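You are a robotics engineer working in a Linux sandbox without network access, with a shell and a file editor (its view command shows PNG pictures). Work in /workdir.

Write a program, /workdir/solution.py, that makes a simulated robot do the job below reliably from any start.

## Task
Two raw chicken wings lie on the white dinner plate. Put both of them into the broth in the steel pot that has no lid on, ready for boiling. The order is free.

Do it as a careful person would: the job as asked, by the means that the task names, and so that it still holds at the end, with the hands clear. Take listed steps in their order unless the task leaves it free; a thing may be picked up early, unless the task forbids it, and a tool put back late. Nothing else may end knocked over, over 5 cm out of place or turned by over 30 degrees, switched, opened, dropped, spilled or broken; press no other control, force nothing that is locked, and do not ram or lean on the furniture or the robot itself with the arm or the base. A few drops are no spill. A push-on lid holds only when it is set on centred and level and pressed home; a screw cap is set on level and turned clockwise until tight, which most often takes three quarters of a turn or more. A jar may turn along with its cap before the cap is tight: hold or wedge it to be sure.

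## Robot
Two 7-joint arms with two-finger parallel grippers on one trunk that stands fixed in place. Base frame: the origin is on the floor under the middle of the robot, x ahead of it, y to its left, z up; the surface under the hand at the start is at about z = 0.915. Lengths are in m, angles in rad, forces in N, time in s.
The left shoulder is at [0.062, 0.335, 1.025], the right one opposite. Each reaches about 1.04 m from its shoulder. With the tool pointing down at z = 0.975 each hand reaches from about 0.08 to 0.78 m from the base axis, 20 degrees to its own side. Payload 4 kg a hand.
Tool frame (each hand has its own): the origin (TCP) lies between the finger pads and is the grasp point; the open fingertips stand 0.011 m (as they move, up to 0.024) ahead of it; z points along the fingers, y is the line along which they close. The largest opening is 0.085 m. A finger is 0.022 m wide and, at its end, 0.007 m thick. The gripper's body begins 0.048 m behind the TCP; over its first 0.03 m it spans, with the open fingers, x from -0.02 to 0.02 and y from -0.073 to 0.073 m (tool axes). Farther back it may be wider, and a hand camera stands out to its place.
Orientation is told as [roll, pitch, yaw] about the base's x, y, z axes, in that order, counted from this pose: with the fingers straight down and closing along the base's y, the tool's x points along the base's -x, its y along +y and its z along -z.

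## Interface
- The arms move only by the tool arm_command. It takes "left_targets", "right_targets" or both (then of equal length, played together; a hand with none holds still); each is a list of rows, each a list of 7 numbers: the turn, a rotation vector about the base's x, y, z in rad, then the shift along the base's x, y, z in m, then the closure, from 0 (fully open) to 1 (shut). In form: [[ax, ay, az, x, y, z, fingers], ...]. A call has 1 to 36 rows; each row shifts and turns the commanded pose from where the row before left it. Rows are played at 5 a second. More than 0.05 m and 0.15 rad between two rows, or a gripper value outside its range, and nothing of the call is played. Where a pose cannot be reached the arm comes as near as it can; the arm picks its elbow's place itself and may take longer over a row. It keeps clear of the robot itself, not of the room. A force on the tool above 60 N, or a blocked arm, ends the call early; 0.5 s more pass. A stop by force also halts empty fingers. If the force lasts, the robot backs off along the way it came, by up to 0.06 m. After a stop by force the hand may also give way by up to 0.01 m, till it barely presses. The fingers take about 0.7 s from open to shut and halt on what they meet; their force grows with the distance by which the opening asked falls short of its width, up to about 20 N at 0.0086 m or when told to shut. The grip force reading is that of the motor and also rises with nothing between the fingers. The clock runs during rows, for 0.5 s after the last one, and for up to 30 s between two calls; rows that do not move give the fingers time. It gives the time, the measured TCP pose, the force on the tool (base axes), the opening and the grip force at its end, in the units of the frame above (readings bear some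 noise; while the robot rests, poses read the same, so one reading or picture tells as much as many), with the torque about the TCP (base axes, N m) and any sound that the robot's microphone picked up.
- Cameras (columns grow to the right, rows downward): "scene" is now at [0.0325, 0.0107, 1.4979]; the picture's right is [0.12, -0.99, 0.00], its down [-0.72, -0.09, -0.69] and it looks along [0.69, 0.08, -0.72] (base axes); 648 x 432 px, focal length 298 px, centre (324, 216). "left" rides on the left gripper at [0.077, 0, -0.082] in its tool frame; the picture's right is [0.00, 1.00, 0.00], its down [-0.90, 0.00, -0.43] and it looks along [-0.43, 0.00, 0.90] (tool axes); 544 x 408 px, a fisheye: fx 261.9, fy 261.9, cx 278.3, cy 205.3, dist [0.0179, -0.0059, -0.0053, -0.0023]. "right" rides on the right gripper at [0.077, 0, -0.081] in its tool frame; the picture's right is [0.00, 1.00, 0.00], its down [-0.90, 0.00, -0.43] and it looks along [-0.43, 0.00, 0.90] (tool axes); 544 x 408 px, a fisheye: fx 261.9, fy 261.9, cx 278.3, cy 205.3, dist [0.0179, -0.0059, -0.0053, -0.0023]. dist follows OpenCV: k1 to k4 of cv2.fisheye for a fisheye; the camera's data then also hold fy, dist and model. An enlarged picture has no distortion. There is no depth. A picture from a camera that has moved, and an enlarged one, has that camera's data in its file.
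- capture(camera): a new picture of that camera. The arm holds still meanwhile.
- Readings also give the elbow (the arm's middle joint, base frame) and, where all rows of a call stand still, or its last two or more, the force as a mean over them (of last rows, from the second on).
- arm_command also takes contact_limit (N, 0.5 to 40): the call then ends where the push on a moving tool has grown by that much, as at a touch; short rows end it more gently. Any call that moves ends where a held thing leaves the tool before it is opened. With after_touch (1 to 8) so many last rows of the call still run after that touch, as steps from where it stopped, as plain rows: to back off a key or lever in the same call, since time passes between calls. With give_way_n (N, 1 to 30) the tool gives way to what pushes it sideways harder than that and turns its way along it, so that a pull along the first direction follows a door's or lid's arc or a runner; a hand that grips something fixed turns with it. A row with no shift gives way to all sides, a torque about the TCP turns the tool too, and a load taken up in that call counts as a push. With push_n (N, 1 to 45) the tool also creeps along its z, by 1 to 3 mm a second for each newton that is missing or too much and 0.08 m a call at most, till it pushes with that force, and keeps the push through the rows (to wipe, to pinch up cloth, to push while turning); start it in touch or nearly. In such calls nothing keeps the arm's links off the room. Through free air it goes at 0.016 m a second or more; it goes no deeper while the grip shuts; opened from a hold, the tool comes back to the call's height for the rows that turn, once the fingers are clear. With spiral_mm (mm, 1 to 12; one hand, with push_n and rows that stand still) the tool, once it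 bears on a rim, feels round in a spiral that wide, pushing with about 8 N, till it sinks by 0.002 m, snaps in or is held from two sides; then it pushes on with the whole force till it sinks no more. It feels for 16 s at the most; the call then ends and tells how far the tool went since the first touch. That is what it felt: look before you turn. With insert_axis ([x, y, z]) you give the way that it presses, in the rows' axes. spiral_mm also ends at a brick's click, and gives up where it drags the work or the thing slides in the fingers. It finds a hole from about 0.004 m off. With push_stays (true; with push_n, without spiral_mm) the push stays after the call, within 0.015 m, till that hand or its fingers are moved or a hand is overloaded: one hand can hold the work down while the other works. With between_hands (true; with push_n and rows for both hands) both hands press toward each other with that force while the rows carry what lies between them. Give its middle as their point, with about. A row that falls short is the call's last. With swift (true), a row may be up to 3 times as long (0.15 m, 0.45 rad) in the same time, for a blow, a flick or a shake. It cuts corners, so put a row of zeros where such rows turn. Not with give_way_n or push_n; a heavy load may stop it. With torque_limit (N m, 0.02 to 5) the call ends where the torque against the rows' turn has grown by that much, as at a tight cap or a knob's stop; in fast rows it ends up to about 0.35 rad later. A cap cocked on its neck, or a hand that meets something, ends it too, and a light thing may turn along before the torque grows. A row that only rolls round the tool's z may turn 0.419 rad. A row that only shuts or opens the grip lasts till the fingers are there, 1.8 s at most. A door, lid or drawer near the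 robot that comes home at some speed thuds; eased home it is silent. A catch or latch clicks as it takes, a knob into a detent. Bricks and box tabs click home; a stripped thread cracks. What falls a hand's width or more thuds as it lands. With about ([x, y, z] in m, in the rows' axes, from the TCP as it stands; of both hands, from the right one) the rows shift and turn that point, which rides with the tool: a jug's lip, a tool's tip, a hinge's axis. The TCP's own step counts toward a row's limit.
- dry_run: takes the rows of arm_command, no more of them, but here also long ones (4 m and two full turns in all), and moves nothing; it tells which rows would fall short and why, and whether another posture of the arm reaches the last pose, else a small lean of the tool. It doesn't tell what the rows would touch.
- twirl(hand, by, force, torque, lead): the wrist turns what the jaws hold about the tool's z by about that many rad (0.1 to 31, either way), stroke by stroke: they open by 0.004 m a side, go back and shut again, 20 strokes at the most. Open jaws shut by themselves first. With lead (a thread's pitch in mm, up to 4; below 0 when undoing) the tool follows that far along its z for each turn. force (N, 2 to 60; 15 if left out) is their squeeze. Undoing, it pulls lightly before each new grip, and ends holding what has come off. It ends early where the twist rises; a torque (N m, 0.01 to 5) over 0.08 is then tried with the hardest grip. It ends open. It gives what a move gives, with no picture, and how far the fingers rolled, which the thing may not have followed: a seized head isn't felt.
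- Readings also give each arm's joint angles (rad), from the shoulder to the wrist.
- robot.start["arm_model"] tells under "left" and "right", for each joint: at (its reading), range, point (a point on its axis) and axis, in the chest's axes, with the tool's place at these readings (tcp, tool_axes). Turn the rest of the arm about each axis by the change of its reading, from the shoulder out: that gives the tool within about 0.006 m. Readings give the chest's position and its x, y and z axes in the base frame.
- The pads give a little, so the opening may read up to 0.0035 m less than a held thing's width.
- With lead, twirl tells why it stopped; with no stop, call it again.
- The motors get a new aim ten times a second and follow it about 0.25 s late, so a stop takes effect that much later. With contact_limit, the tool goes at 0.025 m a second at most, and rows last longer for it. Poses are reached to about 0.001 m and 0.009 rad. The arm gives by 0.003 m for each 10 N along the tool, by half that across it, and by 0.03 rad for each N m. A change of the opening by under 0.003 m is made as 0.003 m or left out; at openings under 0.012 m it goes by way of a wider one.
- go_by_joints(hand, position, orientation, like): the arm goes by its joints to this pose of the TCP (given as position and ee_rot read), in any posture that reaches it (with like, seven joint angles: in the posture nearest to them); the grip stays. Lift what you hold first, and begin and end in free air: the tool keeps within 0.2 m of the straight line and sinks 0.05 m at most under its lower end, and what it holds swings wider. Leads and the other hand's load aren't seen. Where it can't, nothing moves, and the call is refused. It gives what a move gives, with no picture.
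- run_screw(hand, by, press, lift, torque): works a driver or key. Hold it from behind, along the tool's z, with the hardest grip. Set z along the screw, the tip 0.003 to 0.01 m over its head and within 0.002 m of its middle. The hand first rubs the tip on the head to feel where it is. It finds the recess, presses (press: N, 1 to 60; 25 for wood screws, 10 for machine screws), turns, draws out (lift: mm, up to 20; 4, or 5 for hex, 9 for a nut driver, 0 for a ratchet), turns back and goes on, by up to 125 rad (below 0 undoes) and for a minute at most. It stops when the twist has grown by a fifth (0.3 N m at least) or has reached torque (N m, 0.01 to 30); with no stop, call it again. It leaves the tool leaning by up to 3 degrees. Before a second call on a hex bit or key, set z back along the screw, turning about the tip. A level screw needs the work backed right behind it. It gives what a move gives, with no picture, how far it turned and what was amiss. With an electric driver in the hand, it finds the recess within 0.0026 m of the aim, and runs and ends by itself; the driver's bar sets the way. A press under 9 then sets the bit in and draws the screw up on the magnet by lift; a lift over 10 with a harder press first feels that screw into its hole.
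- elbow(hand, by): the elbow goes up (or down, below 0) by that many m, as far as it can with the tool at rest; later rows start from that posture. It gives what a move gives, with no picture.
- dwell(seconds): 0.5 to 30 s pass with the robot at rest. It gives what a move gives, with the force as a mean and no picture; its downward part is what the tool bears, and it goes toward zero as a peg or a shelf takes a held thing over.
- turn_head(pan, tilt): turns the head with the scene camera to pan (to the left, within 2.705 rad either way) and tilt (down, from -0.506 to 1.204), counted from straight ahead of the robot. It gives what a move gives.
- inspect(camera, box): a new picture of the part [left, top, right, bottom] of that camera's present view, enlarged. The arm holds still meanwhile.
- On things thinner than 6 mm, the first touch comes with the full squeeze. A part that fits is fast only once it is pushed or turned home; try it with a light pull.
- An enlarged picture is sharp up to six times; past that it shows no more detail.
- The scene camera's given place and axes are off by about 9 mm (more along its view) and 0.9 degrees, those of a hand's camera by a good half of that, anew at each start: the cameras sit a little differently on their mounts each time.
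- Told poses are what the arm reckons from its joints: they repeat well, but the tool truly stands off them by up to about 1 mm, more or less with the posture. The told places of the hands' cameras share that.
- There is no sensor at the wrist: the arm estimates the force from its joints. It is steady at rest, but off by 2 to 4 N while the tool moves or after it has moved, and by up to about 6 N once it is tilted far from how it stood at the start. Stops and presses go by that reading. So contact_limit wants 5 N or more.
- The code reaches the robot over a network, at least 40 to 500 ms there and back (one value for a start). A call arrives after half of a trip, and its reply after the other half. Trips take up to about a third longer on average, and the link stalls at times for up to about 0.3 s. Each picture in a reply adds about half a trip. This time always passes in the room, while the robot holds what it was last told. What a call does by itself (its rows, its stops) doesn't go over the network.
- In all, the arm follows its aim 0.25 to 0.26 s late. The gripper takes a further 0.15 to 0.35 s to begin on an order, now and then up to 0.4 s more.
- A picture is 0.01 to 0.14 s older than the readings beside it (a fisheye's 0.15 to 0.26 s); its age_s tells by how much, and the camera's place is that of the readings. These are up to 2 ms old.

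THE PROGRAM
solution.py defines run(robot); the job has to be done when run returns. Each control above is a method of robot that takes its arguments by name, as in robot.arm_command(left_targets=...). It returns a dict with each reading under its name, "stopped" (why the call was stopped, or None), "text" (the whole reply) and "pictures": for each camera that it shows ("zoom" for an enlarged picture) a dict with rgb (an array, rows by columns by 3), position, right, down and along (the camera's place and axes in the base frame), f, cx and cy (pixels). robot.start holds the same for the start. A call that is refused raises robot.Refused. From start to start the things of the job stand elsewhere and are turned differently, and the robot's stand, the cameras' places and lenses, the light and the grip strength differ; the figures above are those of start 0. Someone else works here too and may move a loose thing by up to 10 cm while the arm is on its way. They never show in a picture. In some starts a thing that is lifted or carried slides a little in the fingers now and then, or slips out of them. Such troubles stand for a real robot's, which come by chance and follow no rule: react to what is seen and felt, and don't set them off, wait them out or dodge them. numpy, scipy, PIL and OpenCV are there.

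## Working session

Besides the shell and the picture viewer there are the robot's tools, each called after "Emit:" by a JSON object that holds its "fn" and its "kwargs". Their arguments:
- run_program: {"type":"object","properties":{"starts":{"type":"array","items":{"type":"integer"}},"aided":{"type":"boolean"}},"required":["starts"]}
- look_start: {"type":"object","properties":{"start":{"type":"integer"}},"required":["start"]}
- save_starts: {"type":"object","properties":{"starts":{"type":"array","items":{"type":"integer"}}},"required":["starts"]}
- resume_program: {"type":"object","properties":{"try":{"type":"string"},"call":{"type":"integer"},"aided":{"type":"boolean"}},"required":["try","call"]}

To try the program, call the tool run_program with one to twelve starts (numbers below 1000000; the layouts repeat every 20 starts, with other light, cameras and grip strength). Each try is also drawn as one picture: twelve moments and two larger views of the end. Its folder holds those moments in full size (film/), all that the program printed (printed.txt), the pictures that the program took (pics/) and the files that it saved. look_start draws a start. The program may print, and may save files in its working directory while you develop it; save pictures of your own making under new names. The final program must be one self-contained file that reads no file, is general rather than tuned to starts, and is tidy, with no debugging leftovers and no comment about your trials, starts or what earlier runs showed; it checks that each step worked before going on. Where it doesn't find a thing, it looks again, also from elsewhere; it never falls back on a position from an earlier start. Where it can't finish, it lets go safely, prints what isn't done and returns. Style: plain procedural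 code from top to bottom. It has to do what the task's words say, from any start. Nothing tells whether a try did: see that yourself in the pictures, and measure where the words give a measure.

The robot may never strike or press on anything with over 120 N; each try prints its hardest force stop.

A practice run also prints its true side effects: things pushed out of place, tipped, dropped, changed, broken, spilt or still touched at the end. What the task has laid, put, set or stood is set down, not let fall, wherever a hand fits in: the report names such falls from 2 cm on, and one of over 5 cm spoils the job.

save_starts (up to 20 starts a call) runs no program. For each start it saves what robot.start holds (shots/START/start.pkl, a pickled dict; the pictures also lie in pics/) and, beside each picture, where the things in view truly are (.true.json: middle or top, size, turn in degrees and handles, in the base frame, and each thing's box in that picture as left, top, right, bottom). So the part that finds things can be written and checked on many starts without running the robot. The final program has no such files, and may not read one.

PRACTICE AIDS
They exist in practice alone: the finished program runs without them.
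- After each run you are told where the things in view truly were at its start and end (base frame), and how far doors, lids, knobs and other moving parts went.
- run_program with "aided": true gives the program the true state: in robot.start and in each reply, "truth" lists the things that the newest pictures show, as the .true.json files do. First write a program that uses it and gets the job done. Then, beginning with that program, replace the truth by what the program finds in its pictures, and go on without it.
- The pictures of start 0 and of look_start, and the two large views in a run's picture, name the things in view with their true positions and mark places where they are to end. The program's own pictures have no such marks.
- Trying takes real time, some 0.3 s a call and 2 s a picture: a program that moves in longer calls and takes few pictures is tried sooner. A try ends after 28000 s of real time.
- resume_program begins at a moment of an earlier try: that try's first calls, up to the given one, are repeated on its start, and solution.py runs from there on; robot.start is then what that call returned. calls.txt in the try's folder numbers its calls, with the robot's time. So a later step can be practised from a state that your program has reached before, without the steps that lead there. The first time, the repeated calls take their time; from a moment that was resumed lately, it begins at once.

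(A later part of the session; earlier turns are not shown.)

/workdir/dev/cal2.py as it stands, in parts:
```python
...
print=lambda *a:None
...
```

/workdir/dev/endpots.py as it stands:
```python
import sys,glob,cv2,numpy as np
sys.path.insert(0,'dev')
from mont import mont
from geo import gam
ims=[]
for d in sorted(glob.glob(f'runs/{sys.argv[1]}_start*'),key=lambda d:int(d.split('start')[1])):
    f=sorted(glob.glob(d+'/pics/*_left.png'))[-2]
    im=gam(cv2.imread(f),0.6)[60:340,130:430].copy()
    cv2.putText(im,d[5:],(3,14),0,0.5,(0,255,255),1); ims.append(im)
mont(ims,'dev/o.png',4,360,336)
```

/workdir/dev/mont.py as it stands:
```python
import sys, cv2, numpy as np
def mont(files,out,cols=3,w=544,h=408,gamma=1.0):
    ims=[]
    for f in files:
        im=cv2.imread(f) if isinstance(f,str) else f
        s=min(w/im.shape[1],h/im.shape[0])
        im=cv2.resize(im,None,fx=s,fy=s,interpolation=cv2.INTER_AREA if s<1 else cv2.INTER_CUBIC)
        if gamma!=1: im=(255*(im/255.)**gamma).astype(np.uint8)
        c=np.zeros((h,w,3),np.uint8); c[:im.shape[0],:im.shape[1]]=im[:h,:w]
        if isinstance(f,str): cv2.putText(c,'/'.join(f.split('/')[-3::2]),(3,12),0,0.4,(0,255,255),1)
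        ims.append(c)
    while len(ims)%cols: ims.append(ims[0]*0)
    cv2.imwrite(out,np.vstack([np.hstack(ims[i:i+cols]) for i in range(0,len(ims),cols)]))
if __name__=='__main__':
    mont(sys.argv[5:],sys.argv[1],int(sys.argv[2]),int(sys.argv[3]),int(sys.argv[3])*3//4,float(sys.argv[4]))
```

View /workdir/runs/045_start303/film.png

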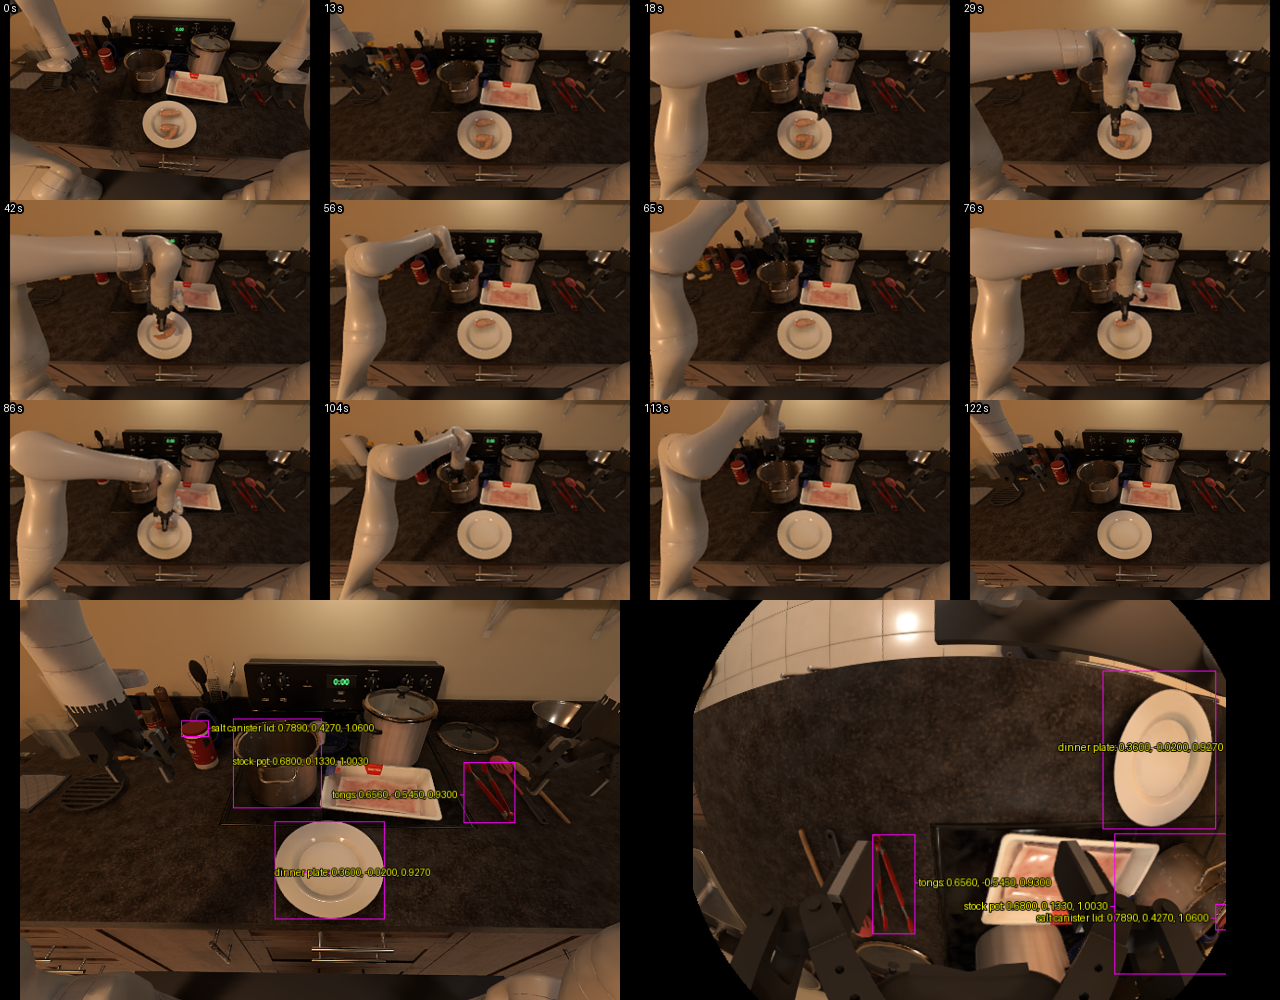

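Emit:
{"fn": "run_program", "kwargs": {"starts": [400,401,402,403,404,405,406,407,408,409,410,411]}}

```text
start 400: the program ran to its end; ended at 120 s after 63 calls; force stops 0; side effects: none; picture: runs/046_start400/film.png
truly, at the start (base frame, m): chicken wing middle [0.414, -0.02, 0.938]; stock pot middle [0.68, 0.133, 1.003], turned -90.0 degrees; chicken wing middle [0.317, -0.022, 0.936]; foam meat tray middle [0.623, -0.181, 0.938], turned -97.0 degrees; soaked meat pad middle [0.622, -0.183, 0.922], its own corners [[0.566, -0.041, 0.921], [0.529, -0.297, 0.921], [0.669, -0.32, 0.928], [0.708, -0.068, 0.925]], 100% lying open; dinner plate middle [0.36, -0.02, 0.927], turned -90.0 degrees; tongs middle [0.656, -0.545, 0.93], turned 0.0 degrees; top pantry drawers pan drawer middle [0.447, -0.08, 0.782], slid to 0.0 (shut 0.0, open 0.475)
truly, at the end (base frame, m): stock pot middle [0.68, 0.133, 1.003], turned -90.0 degrees; salt canister lid middle [0.789, 0.427, 1.06], turned -28.0 degrees; dinner plate middle [0.36, -0.02, 0.927], turned -90.0 degrees; tongs middle [0.656, -0.545, 0.93], turned 0.0 degrees
truly, parts that move: top pantry drawers pan drawer slides from 0 (shut) to 475 (open) mm: 0 at the start, 0 to 0 on the way, 0 at the end; left rear knob turns from 180 (shut) to 0 (open) degrees: 180 at the start, 180 to 180 on the way, 180 at the end; left front knob turns from 180 (shut) to 0 (open) degrees: 180 at the start, 180 to 180 on the way, 180 at the end; middle pantry drawers pan drawer slides from 0 (shut) to 475 (open) mm: 0 at the start, 0 to 0 on the way, 0 at the end; timer start button slides from 0 (shut) to 4 (open) mm: -0 at the start, -0 to -0 on the way, -0 at the end
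Both wings lie in the broth.

start 401: the program ran to its end; ended at 132 s after 63 calls; force stops 0; side effects: none; picture: runs/046_start401/film.png
truly, at the start (base frame, m): chicken wing middle [0.414, -0.12, 0.938]; stock pot middle [0.68, 0.033, 1.003], turned -90.0 degrees; chicken wing middle [0.317, -0.122, 0.936]; dinner plate middle [0.36, -0.12, 0.927], turned -90.0 degrees; salt canister lid middle [0.789, 0.327, 1.06], turned -28.0 degrees; trivet middle [0.62, 0.64, 0.924], turned -90.0 degrees; red salt canister middle [0.789, 0.327, 0.989], turned -28.0 degrees
truly, at the end (base frame, m): stock pot middle [0.68, 0.033, 1.003], turned -90.0 degrees; dinner plate middle [0.36, -0.12, 0.927], turned -90.0 degrees; foam meat tray middle [0.623, -0.281, 0.938], turned -97.0 degrees; soaked meat pad middle [0.622, -0.283, 0.922], its own corners [[0.566, -0.141, 0.921], [0.529, -0.397, 0.921], [0.669, -0.42, 0.928], [0.708, -0.168, 0.925]], 100% lying open; salt canister lid middle [0.789, 0.327, 1.06], turned -28.0 degrees
truly, parts that move: top pantry drawers pan drawer slides from 0 (shut) to 475 (open) mm: 0 at the start, 0 to 0 on the way, 0 at the end; left rear knob turns from 180 (shut) to 0 (open) degrees: 180 at the start, 180 to 180 on the way, 180 at the end; left front knob turns from 180 (shut) to 0 (open) degrees: 180 at the start, 180 to 180 on the way, 180 at the end; timer start button slides from 0 (shut) to 4 (open) mm: -0 at the start, -0 to -0 on the way, -0 at the end; middle pantry drawers pan drawer slides from 0 (shut) to 475 (open) mm: 0 at the start, 0 to 0 on the way, 0 at the end
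Both wings lie in the broth.

start 402: the program ran to its end; ended at 121 s after 63 calls; force stops 0; side effects: none; picture: runs/046_start402/film.png
truly, at the start (base frame, m): chicken wing middle [0.414, -0.07, 0.938]; stock pot middle [0.68, 0.083, 1.003], turned -90.0 degrees; chicken wing middle [0.317, -0.072, 0.936]; dinner plate middle [0.36, -0.07, 0.927], turned -90.0 degrees; salt canister lid middle [0.789, 0.377, 1.06], turned -28.0 degrees; red salt canister middle [0.789, 0.377, 0.989], turned -28.0 degrees
truly, at the end (base frame, m): stock pot middle [0.68, 0.083, 1.003], turned -90.0 degrees; salt canister lid middle [0.789, 0.377, 1.06], turned -28.0 degrees; foam meat tray middle [0.623, -0.231, 0.938], turned -97.0 degrees; soaked meat pad middle [0.622, -0.233, 0.922], its own corners [[0.566, -0.091, 0.921], [0.529, -0.347, 0.921], [0.669, -0.37, 0.928], [0.708, -0.118, 0.925]], 100% lying open; dinner plate middle [0.36, -0.07, 0.927], turned -90.0 degrees
truly, parts that move: top pantry drawers pan drawer slides from 0 (shut) to 475 (open) mm: 0 at the start, 0 to 0 on the way, 0 at the end; left rear knob turns from 180 (shut) to 0 (open) degrees: 180 at the start, 180 to 180 on the way, 180 at the end; left front knob turns from 180 (shut) to 0 (open) degrees: 180 at the start, 180 to 180 on the way, 180 at the end; middle pantry drawers pan drawer slides from 0 (shut) to 475 (open) mm: 0 at the start, 0 to 0 on the way, 0 at the end; timer start button slides from 0 (shut) to 4 (open) mm: -0 at the start, -0 to -0 on the way, -0 at the end
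Both wings lie in the broth.

start 403: the program ran to its end; ended at 131 s after 63 calls; force stops 0; side effects: none; picture: runs/046_start403/film.png
truly, at the start (base frame, m): chicken wing middle [0.414, -0.02, 0.938]; stock pot middle [0.68, 0.133, 1.003], turned -90.0 degrees; chicken wing middle [0.317, -0.022, 0.936]; foam meat tray middle [0.623, -0.181, 0.938], turned -97.0 degrees; soaked meat pad middle [0.622, -0.183, 0.922], its own corners [[0.566, -0.041, 0.921], [0.529, -0.297, 0.921], [0.669, -0.32, 0.928], [0.708, -0.068, 0.925]], 100% lying open; dinner plate middle [0.36, -0.02, 0.927], turned -90.0 degrees; tongs middle [0.656, -0.545, 0.93], turned 0.0 degrees; salt canister lid middle [0.789, 0.427, 1.06], turned -28.0 degrees; top pantry drawers pan drawer middle [0.447, -0.08, 0.782], slid to 0.0 (shut 0.0, open 0.475)
truly, at the end (base frame, m): stock pot middle [0.68, 0.133, 1.003], turned -90.0 degrees; salt canister lid middle [0.789, 0.427, 1.06], turned -28.0 degrees; dinner plate middle [0.36, -0.02, 0.927], turned -90.0 degrees; tongs middle [0.656, -0.545, 0.93], turned 0.0 degrees
truly, parts that move: top pantry drawers pan drawer slides from 0 (shut) to 475 (open) mm: 0 at the start, 0 to 0 on the way, 0 at the end; left rear knob turns from 180 (shut) to 0 (open) degrees: 180 at the start, 180 to 180 on the way, 180 at the end; left front knob turns from 180 (shut) to 0 (open) degrees: 180 at the start, 180 to 180 on the way, 180 at the end; middle pantry drawers pan drawer slides from 0 (shut) to 475 (open) mm: 0 at the start, 0 to 0 on the way, 0 at the end; timer start button slides from 0 (shut) to 4 (open) mm: -0 at the start, -0 to -0 on the way, -0 at the end
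Both wings lie in the broth.

start 404: the program ran to its end; ended at 118 s after 64 calls; force stops 0; side effects: none; picture: runs/046_start404/film.png
truly, at the start (base frame, m): chicken wing middle [0.414, -0.12, 0.938]; stock pot middle [0.68, 0.033, 1.003], turned -90.0 degrees; chicken wing middle [0.317, -0.122, 0.936]; dinner plate middle [0.36, -0.12, 0.927], turned -90.0 degrees; salt canister lid middle [0.789, 0.327, 1.06], turned -28.0 degrees; trivet middle [0.62, 0.64, 0.924], turned -90.0 degrees; red salt canister middle [0.789, 0.327, 0.989], turned -28.0 degrees
truly, at the end (base frame, m): stock pot middle [0.68, 0.033, 1.003], turned -90.0 degrees; dinner plate middle [0.36, -0.12, 0.927], turned -90.0 degrees; foam meat tray middle [0.623, -0.281, 0.938], turned -97.0 degrees; soaked meat pad middle [0.622, -0.283, 0.922], its own corners [[0.566, -0.141, 0.921], [0.529, -0.397, 0.921], [0.669, -0.42, 0.928], [0.708, -0.168, 0.925]], 100% lying open; salt canister lid middle [0.789, 0.327, 1.06], turned -28.0 degrees
truly, parts that move: top pantry drawers pan drawer slides from 0 (shut) to 475 (open) mm: 0 at the start, 0 to 0 on the way, 0 at the end; left rear knob turns from 180 (shut) to 0 (open) degrees: 180 at the start, 180 to 180 on the way, 180 at the end; left front knob turns from 180 (shut) to 0 (open) degrees: 180 at the start, 180 to 180 on the way, 180 at the end; middle pantry drawers pan drawer slides from 0 (shut) to 475 (open) mm: 0 at the start, 0 to 0 on the way, 0 at the end; timer start button slides from 0 (shut) to 4 (open) mm: -0 at the start, -0 to -0 on the way, -0 at the end
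Both wings lie in the broth.

start 405: the program ran to its end; ended at 121 s after 64 calls; force stops 0; side effects: none; picture: runs/046_start405/film.png
truly, at the start (base frame, m): chicken wing middle [0.414, -0.07, 0.938]; stock pot middle [0.68, 0.083, 1.003], turned -90.0 degrees; chicken wing middle [0.317, -0.072, 0.936]; dinner plate middle [0.36, -0.07, 0.927], turned -90.0 degrees; foam meat tray middle [0.623, -0.231, 0.938], turned -97.0 degrees; soaked meat pad middle [0.622, -0.233, 0.922], its own corners [[0.566, -0.091, 0.921], [0.529, -0.347, 0.921], [0.669, -0.37, 0.928], [0.708, -0.118, 0.925]], 100% lying open; top pantry drawers pan drawer middle [0.447, -0.13, 0.782], slid to 0.0 (shut 0.0, open 0.475); salt canister lid middle [0.789, 0.377, 1.06], turned -28.0 degrees; tongs middle [0.656, -0.595, 0.93], turned 0.0 degrees; red salt canister middle [0.789, 0.377, 0.989], turned -28.0 degrees
truly, at the end (base frame, m): stock pot middle [0.68, 0.083, 1.003], turned -90.0 degrees; salt canister lid middle [0.789, 0.377, 1.06], turned -28.0 degrees; foam meat tray middle [0.623, -0.231, 0.938], turned -97.0 degrees; soaked meat pad middle [0.622, -0.233, 0.922], its own corners [[0.566, -0.091, 0.921], [0.529, -0.347, 0.921], [0.669, -0.37, 0.928], [0.708, -0.118, 0.925]], 100% lying open; dinner plate middle [0.36, -0.07, 0.927], turned -90.0 degrees
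truly, parts that move: top pantry drawers pan drawer slides from 0 (shut) to 475 (open) mm: 0 at the start, 0 to 0 on the way, 0 at the end; left rear knob turns from 180 (shut) to 0 (open) degrees: 180 at the start, 180 to 180 on the way, 180 at the end; left front knob turns from 180 (shut) to 0 (open) degrees: 180 at the start, 180 to 180 on the way, 180 at the end; middle pantry drawers pan drawer slides from 0 (shut) to 475 (open) mm: 0 at the start, 0 to 0 on the way, 0 at the end; timer start button slides from 0 (shut) to 4 (open) mm: -0 at the start, -0 to -0 on the way, -0 at the end
Both wings lie in the broth.

start 406: the program ran to its end; ended at 118 s after 63 calls; force stops 0; side effects: none; picture: runs/046_start406/film.png
truly, at the start (base frame, m): chicken wing middle [0.414, -0.02, 0.938]; stock pot middle [0.68, 0.133, 1.003], turned -90.0 degrees; chicken wing middle [0.317, -0.022, 0.936]; foam meat tray middle [0.623, -0.181, 0.938], turned -97.0 degrees; soaked meat pad middle [0.622, -0.183, 0.922], its own corners [[0.566, -0.041, 0.921], [0.529, -0.297, 0.921], [0.669, -0.32, 0.928], [0.708, -0.068, 0.925]], 100% lying open; dinner plate middle [0.36, -0.02, 0.927], turned -90.0 degrees; tongs middle [0.656, -0.545, 0.93], turned 0.0 degrees; top pantry drawers pan drawer middle [0.447, -0.08, 0.782], slid to 0.0 (shut 0.0, open 0.475)
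truly, at the end (base frame, m): stock pot middle [0.68, 0.133, 1.003], turned -90.0 degrees; salt canister lid middle [0.789, 0.427, 1.06], turned -28.0 degrees; dinner plate middle [0.36, -0.02, 0.927], turned -90.0 degrees; tongs middle [0.656, -0.545, 0.93], turned 0.0 degrees
truly, parts that move: top pantry drawers pan drawer slides from 0 (shut) to 475 (open) mm: 0 at the start, 0 to 0 on the way, 0 at the end; left rear knob turns from 180 (shut) to 0 (open) degrees: 180 at the start, 180 to 180 on the way, 180 at the end; left front knob turns from 180 (shut) to 0 (open) degrees: 180 at the start, 180 to 180 on the way, 180 at the end; middle pantry drawers pan drawer slides from 0 (shut) to 475 (open) mm: 0 at the start, 0 to 0 on the way, 0 at the end; timer start button slides from 0 (shut) to 4 (open) mm: -0 at the start, -0 to -0 on the way, -0 at the end
Both wings lie in the broth.

start 407: the program ran to its end; ended at 140 s after 66 calls; force stops 0; side effects: none; picture: runs/046_start407/film.png
truly, at the start (base frame, m): chicken wing middle [0.414, -0.12, 0.938]; stock pot middle [0.68, 0.033, 1.003], turned -90.0 degrees; chicken wing middle [0.317, -0.122, 0.936]; dinner plate middle [0.36, -0.12, 0.927], turned -90.0 degrees; salt canister lid middle [0.789, 0.327, 1.06], turned -28.0 degrees; trivet middle [0.62, 0.64, 0.924], turned -90.0 degrees; red salt canister middle [0.789, 0.327, 0.989], turned -28.0 degrees
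truly, at the end (base frame, m): stock pot middle [0.68, 0.033, 1.003], turned -90.0 degrees; dinner plate middle [0.36, -0.12, 0.927], turned -90.0 degrees; foam meat tray middle [0.623, -0.281, 0.938], turned -97.0 degrees; soaked meat pad middle [0.622, -0.283, 0.922], its own corners [[0.566, -0.141, 0.921], [0.529, -0.397, 0.921], [0.669, -0.42, 0.928], [0.708, -0.168, 0.925]], 100% lying open; salt canister lid middle [0.789, 0.327, 1.06], turned -28.0 degrees
truly, parts that move: top pantry drawers pan drawer slides from 0 (shut) to 475 (open) mm: 0 at the start, 0 to 0 on the way, 0 at the end; left rear knob turns from 180 (shut) to 0 (open) degrees: 180 at the start, 180 to 180 on the way, 180 at the end; left front knob turns from 180 (shut) to 0 (open) degrees: 180 at the start, 180 to 180 on the way, 180 at the end; timer start button slides from 0 (shut) to 4 (open) mm: -0 at the start, -0 to -0 on the way, -0 at the end; middle pantry drawers pan drawer slides from 0 (shut) to 475 (open) mm: 0 at the start, 0 to 0 on the way, 0 at the end
Both wings lie in the broth.

start 408: the program ran to its end; ended at 116 s after 65 calls; force stops 0; side effects: none; picture: runs/046_start408/film.png
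truly, at the start (base frame, m): chicken wing middle [0.414, -0.07, 0.938]; stock pot middle [0.68, 0.083, 1.003], turned -90.0 degrees; chicken wing middle [0.317, -0.072, 0.936]; salt canister lid middle [0.789, 0.377, 1.06], turned -28.0 degrees; red salt canister middle [0.789, 0.377, 0.989], turned -28.0 degrees; dinner plate middle [0.36, -0.07, 0.927], turned -90.0 degrees; trivet middle [0.62, 0.69, 0.924], turned -90.0 degrees; blue ceramic salt pig middle [0.895, 0.391, 0.996], turned -90.0 degrees
truly, at the end (base frame, m): stock pot middle [0.68, 0.083, 1.003], turned -90.0 degrees; salt canister lid middle [0.789, 0.377, 1.06], turned -28.0 degrees; foam meat tray middle [0.623, -0.231, 0.938], turned -97.0 degrees; soaked meat pad middle [0.622, -0.233, 0.922], its own corners [[0.566, -0.091, 0.921], [0.529, -0.347, 0.921], [0.669, -0.37, 0.928], [0.708, -0.118, 0.925]], 100% lying open; dinner plate middle [0.36, -0.07, 0.927], turned -90.0 degrees
truly, parts that move: top pantry drawers pan drawer slides from 0 (shut) to 475 (open) mm: 0 at the start, 0 to 0 on the way, 0 at the end; left rear knob turns from 180 (shut) to 0 (open) degrees: 180 at the start, 180 to 180 on the way, 180 at the end; left front knob turns from 180 (shut) to 0 (open) degrees: 180 at the start, 180 to 180 on the way, 180 at the end; timer start button slides from 0 (shut) to 4 (open) mm: -0 at the start, -0 to -0 on the way, -0 at the end; middle pantry drawers pan drawer slides from 0 (shut) to 475 (open) mm: 0 at the start, 0 to 0 on the way, 0 at the end
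Both wings lie in the broth.

start 409: the program ran to its end; ended at 122 s after 62 calls; force stops 0; side effects: none; picture: runs/046_start409/film.png
truly, at the start (base frame, m): chicken wing middle [0.414, -0.02, 0.938]; stock pot middle [0.68, 0.133, 1.003], turned -90.0 degrees; chicken wing middle [0.317, -0.022, 0.936]; foam meat tray middle [0.623, -0.181, 0.938], turned -97.0 degrees; soaked meat pad middle [0.622, -0.183, 0.922], its own corners [[0.566, -0.041, 0.921], [0.529, -0.297, 0.921], [0.669, -0.32, 0.928], [0.708, -0.068, 0.925]], 100% lying open; dinner plate middle [0.36, -0.02, 0.927], turned -90.0 degrees; tongs middle [0.656, -0.545, 0.93], turned 0.0 degrees; top pantry drawers pan drawer middle [0.447, -0.08, 0.782], slid to 0.0 (shut 0.0, open 0.475)
truly, at the end (base frame, m): stock pot middle [0.68, 0.133, 1.003], turned -90.0 degrees; salt canister lid middle [0.789, 0.427, 1.06], turned -28.0 degrees; dinner plate middle [0.36, -0.02, 0.927], turned -90.0 degrees; tongs middle [0.656, -0.545, 0.93], turned 0.0 degrees
truly, parts that move: top pantry drawers pan drawer slides from 0 (shut) to 475 (open) mm: 0 at the start, 0 to 0 on the way, 0 at the end; left rear knob turns from 180 (shut) to 0 (open) degrees: 180 at the start, 180 to 180 on the way, 180 at the end; left front knob turns from 180 (shut) to 0 (open) degrees: 180 at the start, 180 to 180 on the way, 180 at the end; middle pantry drawers pan drawer slides from 0 (shut) to 475 (open) mm: 0 at the start, 0 to 0 on the way, 0 at the end; timer start button slides from 0 (shut) to 4 (open) mm: -0 at the start, -0 to -0 on the way, -0 at the end
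Both wings lie in the broth.

start 410: the program ran to its end; ended at 115 s after 63 calls; force stops 0; side effects: none; picture: runs/046_start410/film.png
truly, at the start (base frame, m): chicken wing middle [0.414, -0.12, 0.938]; stock pot middle [0.68, 0.033, 1.003], turned -90.0 degrees; chicken wing middle [0.317, -0.122, 0.936]; salt canister lid middle [0.789, 0.327, 1.06], turned -28.0 degrees; red salt canister middle [0.789, 0.327, 0.989], turned -28.0 degrees; dinner plate middle [0.36, -0.12, 0.927], turned -90.0 degrees; trivet middle [0.62, 0.64, 0.924], turned -90.0 degrees; blue ceramic salt pig middle [0.895, 0.341, 0.996], turned -90.0 degrees
truly, at the end (base frame, m): stock pot middle [0.68, 0.033, 1.003], turned -90.0 degrees; dinner plate middle [0.36, -0.12, 0.927], turned -90.0 degrees; foam meat tray middle [0.623, -0.281, 0.938], turned -97.0 degrees; soaked meat pad middle [0.622, -0.283, 0.922], its own corners [[0.566, -0.141, 0.921], [0.529, -0.397, 0.921], [0.669, -0.42, 0.928], [0.708, -0.168, 0.925]], 100% lying open; salt canister lid middle [0.789, 0.327, 1.06], turned -28.0 degrees
truly, parts that move: top pantry drawers pan drawer slides from 0 (shut) to 475 (open) mm: 0 at the start, 0 to 0 on the way, 0 at the end; left rear knob turns from 180 (shut) to 0 (open) degrees: 180 at the start, 180 to 180 on the way, 180 at the end; left front knob turns from 180 (shut) to 0 (open) degrees: 180 at the start, 180 to 180 on the way, 180 at the end; timer start button slides from 0 (shut) to 4 (open) mm: -0 at the start, -0 to -0 on the way, -0 at the end; middle pantry drawers pan drawer slides from 0 (shut) to 475 (open) mm: 0 at the start, 0 to 0 on the way, 0 at the end
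Both wings lie in the broth.

start 411: the program ran to its end; ended at 134 s after 63 calls; force stops 0; side effects: none; picture: runs/046_start411/film.png
truly, at the start (base frame, m): chicken wing middle [0.414, -0.07, 0.938]; stock pot middle [0.68, 0.083, 1.003], turned -90.0 degrees; chicken wing middle [0.317, -0.072, 0.936]; dinner plate middle [0.36, -0.07, 0.927], turned -90.0 degrees
truly, at the end (base frame, m): stock pot middle [0.68, 0.083, 1.003], turned -90.0 degrees; salt canister lid middle [0.789, 0.377, 1.06], turned -28.0 degrees; foam meat tray middle [0.623, -0.231, 0.938], turned -97.0 degrees; soaked meat pad middle [0.622, -0.233, 0.922], its own corners [[0.566, -0.091, 0.921], [0.529, -0.347, 0.921], [0.669, -0.37, 0.928], [0.708, -0.118, 0.925]], 100% lying open; dinner plate middle [0.36, -0.07, 0.927], turned -90.0 degrees
truly, parts that move: top pantry drawers pan drawer slides from 0 (shut) to 475 (open) mm: 0 at the start, 0 to 0 on the way, 0 at the end; left rear knob turns from 180 (shut) to 0 (open) degrees: 180 at the start, 180 to 180 on the way, 180 at the end; left front knob turns from 180 (shut) to 0 (open) degrees: 180 at the start, 180 to 180 on the way, 180 at the end; middle pantry drawers pan drawer slides from 0 (shut) to 475 (open) mm: 0 at the start, 0 to 0 on the way, 0 at the end; timer start button slides from 0 (shut) to 4 (open) mm: -0 at the start, -0 to -0 on the way, -0 at the end
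Both wings lie in the broth.
```

```bash
cd /workdir; python3 dev/endpots.py 046; for d in runs/046_start*; do cmp $d/solution.py solution.py; done; echo same
```

```text
same
```

View /workdir/dev/o.png

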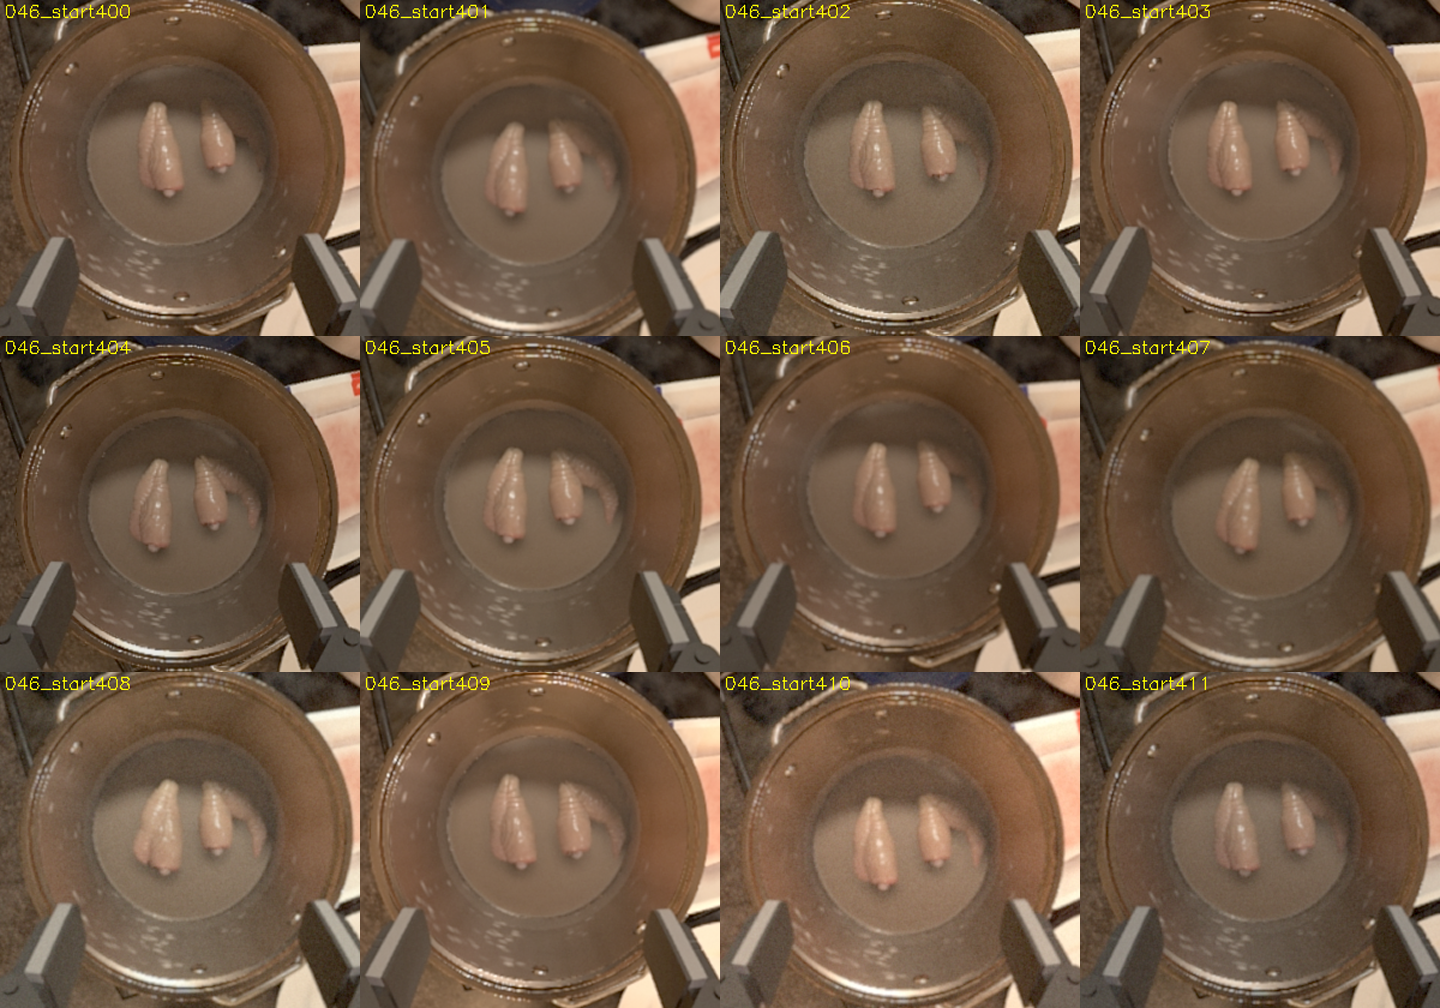

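```bash
cd /workdir; cat > dev/margins5.py <<'EOF'
import sys,glob,pickle,re,numpy as np
v={}
for f in glob.glob('runs/0[1-4]*/trace.txt')+glob.glob('runs/0[1-4]*/printed.txt'):
    m=re.findall(r'camera \[(.*?)\] ([\d.]+)',open(f).read())
    if m: v[f.split('/')[1].split('start')[-1]]=(float(m[0][1]),m[0][0],len(m))
print(len(v)); [print(k,x) for k,x in sorted(v.items(),key=lambda kv:kv[1][0])[:5]]
EOF
python3 dev/margins5.py
# a repeated calibration shows as extra early pictures: count calls of the final-build tries
for d in runs/023_* runs/041_* runs/046_*; do echo -n "$(ls $d/pics/*.png | wc -l) "; done
```

```text
27
35 (0.23, '  5.5   1.5  -3.  -10. ', 1)
33 (0.26, ' 1.  4. -3. 10.', 1)
38 (0.3, '-2.   0.  -7.5  0. ', 1)
36 (0.31, '-0.5 -4.  11.   0. ', 1)
31 (0.32, ' 2.  -7.5 -3.   5. ', 1)
20 20 20 22 20 21 20 20 20 20 20 20 21 20 20 162 20 21 20 21 20 20 20 20 20 20 20 20 20 20 20 21 21 20 20 20 
```

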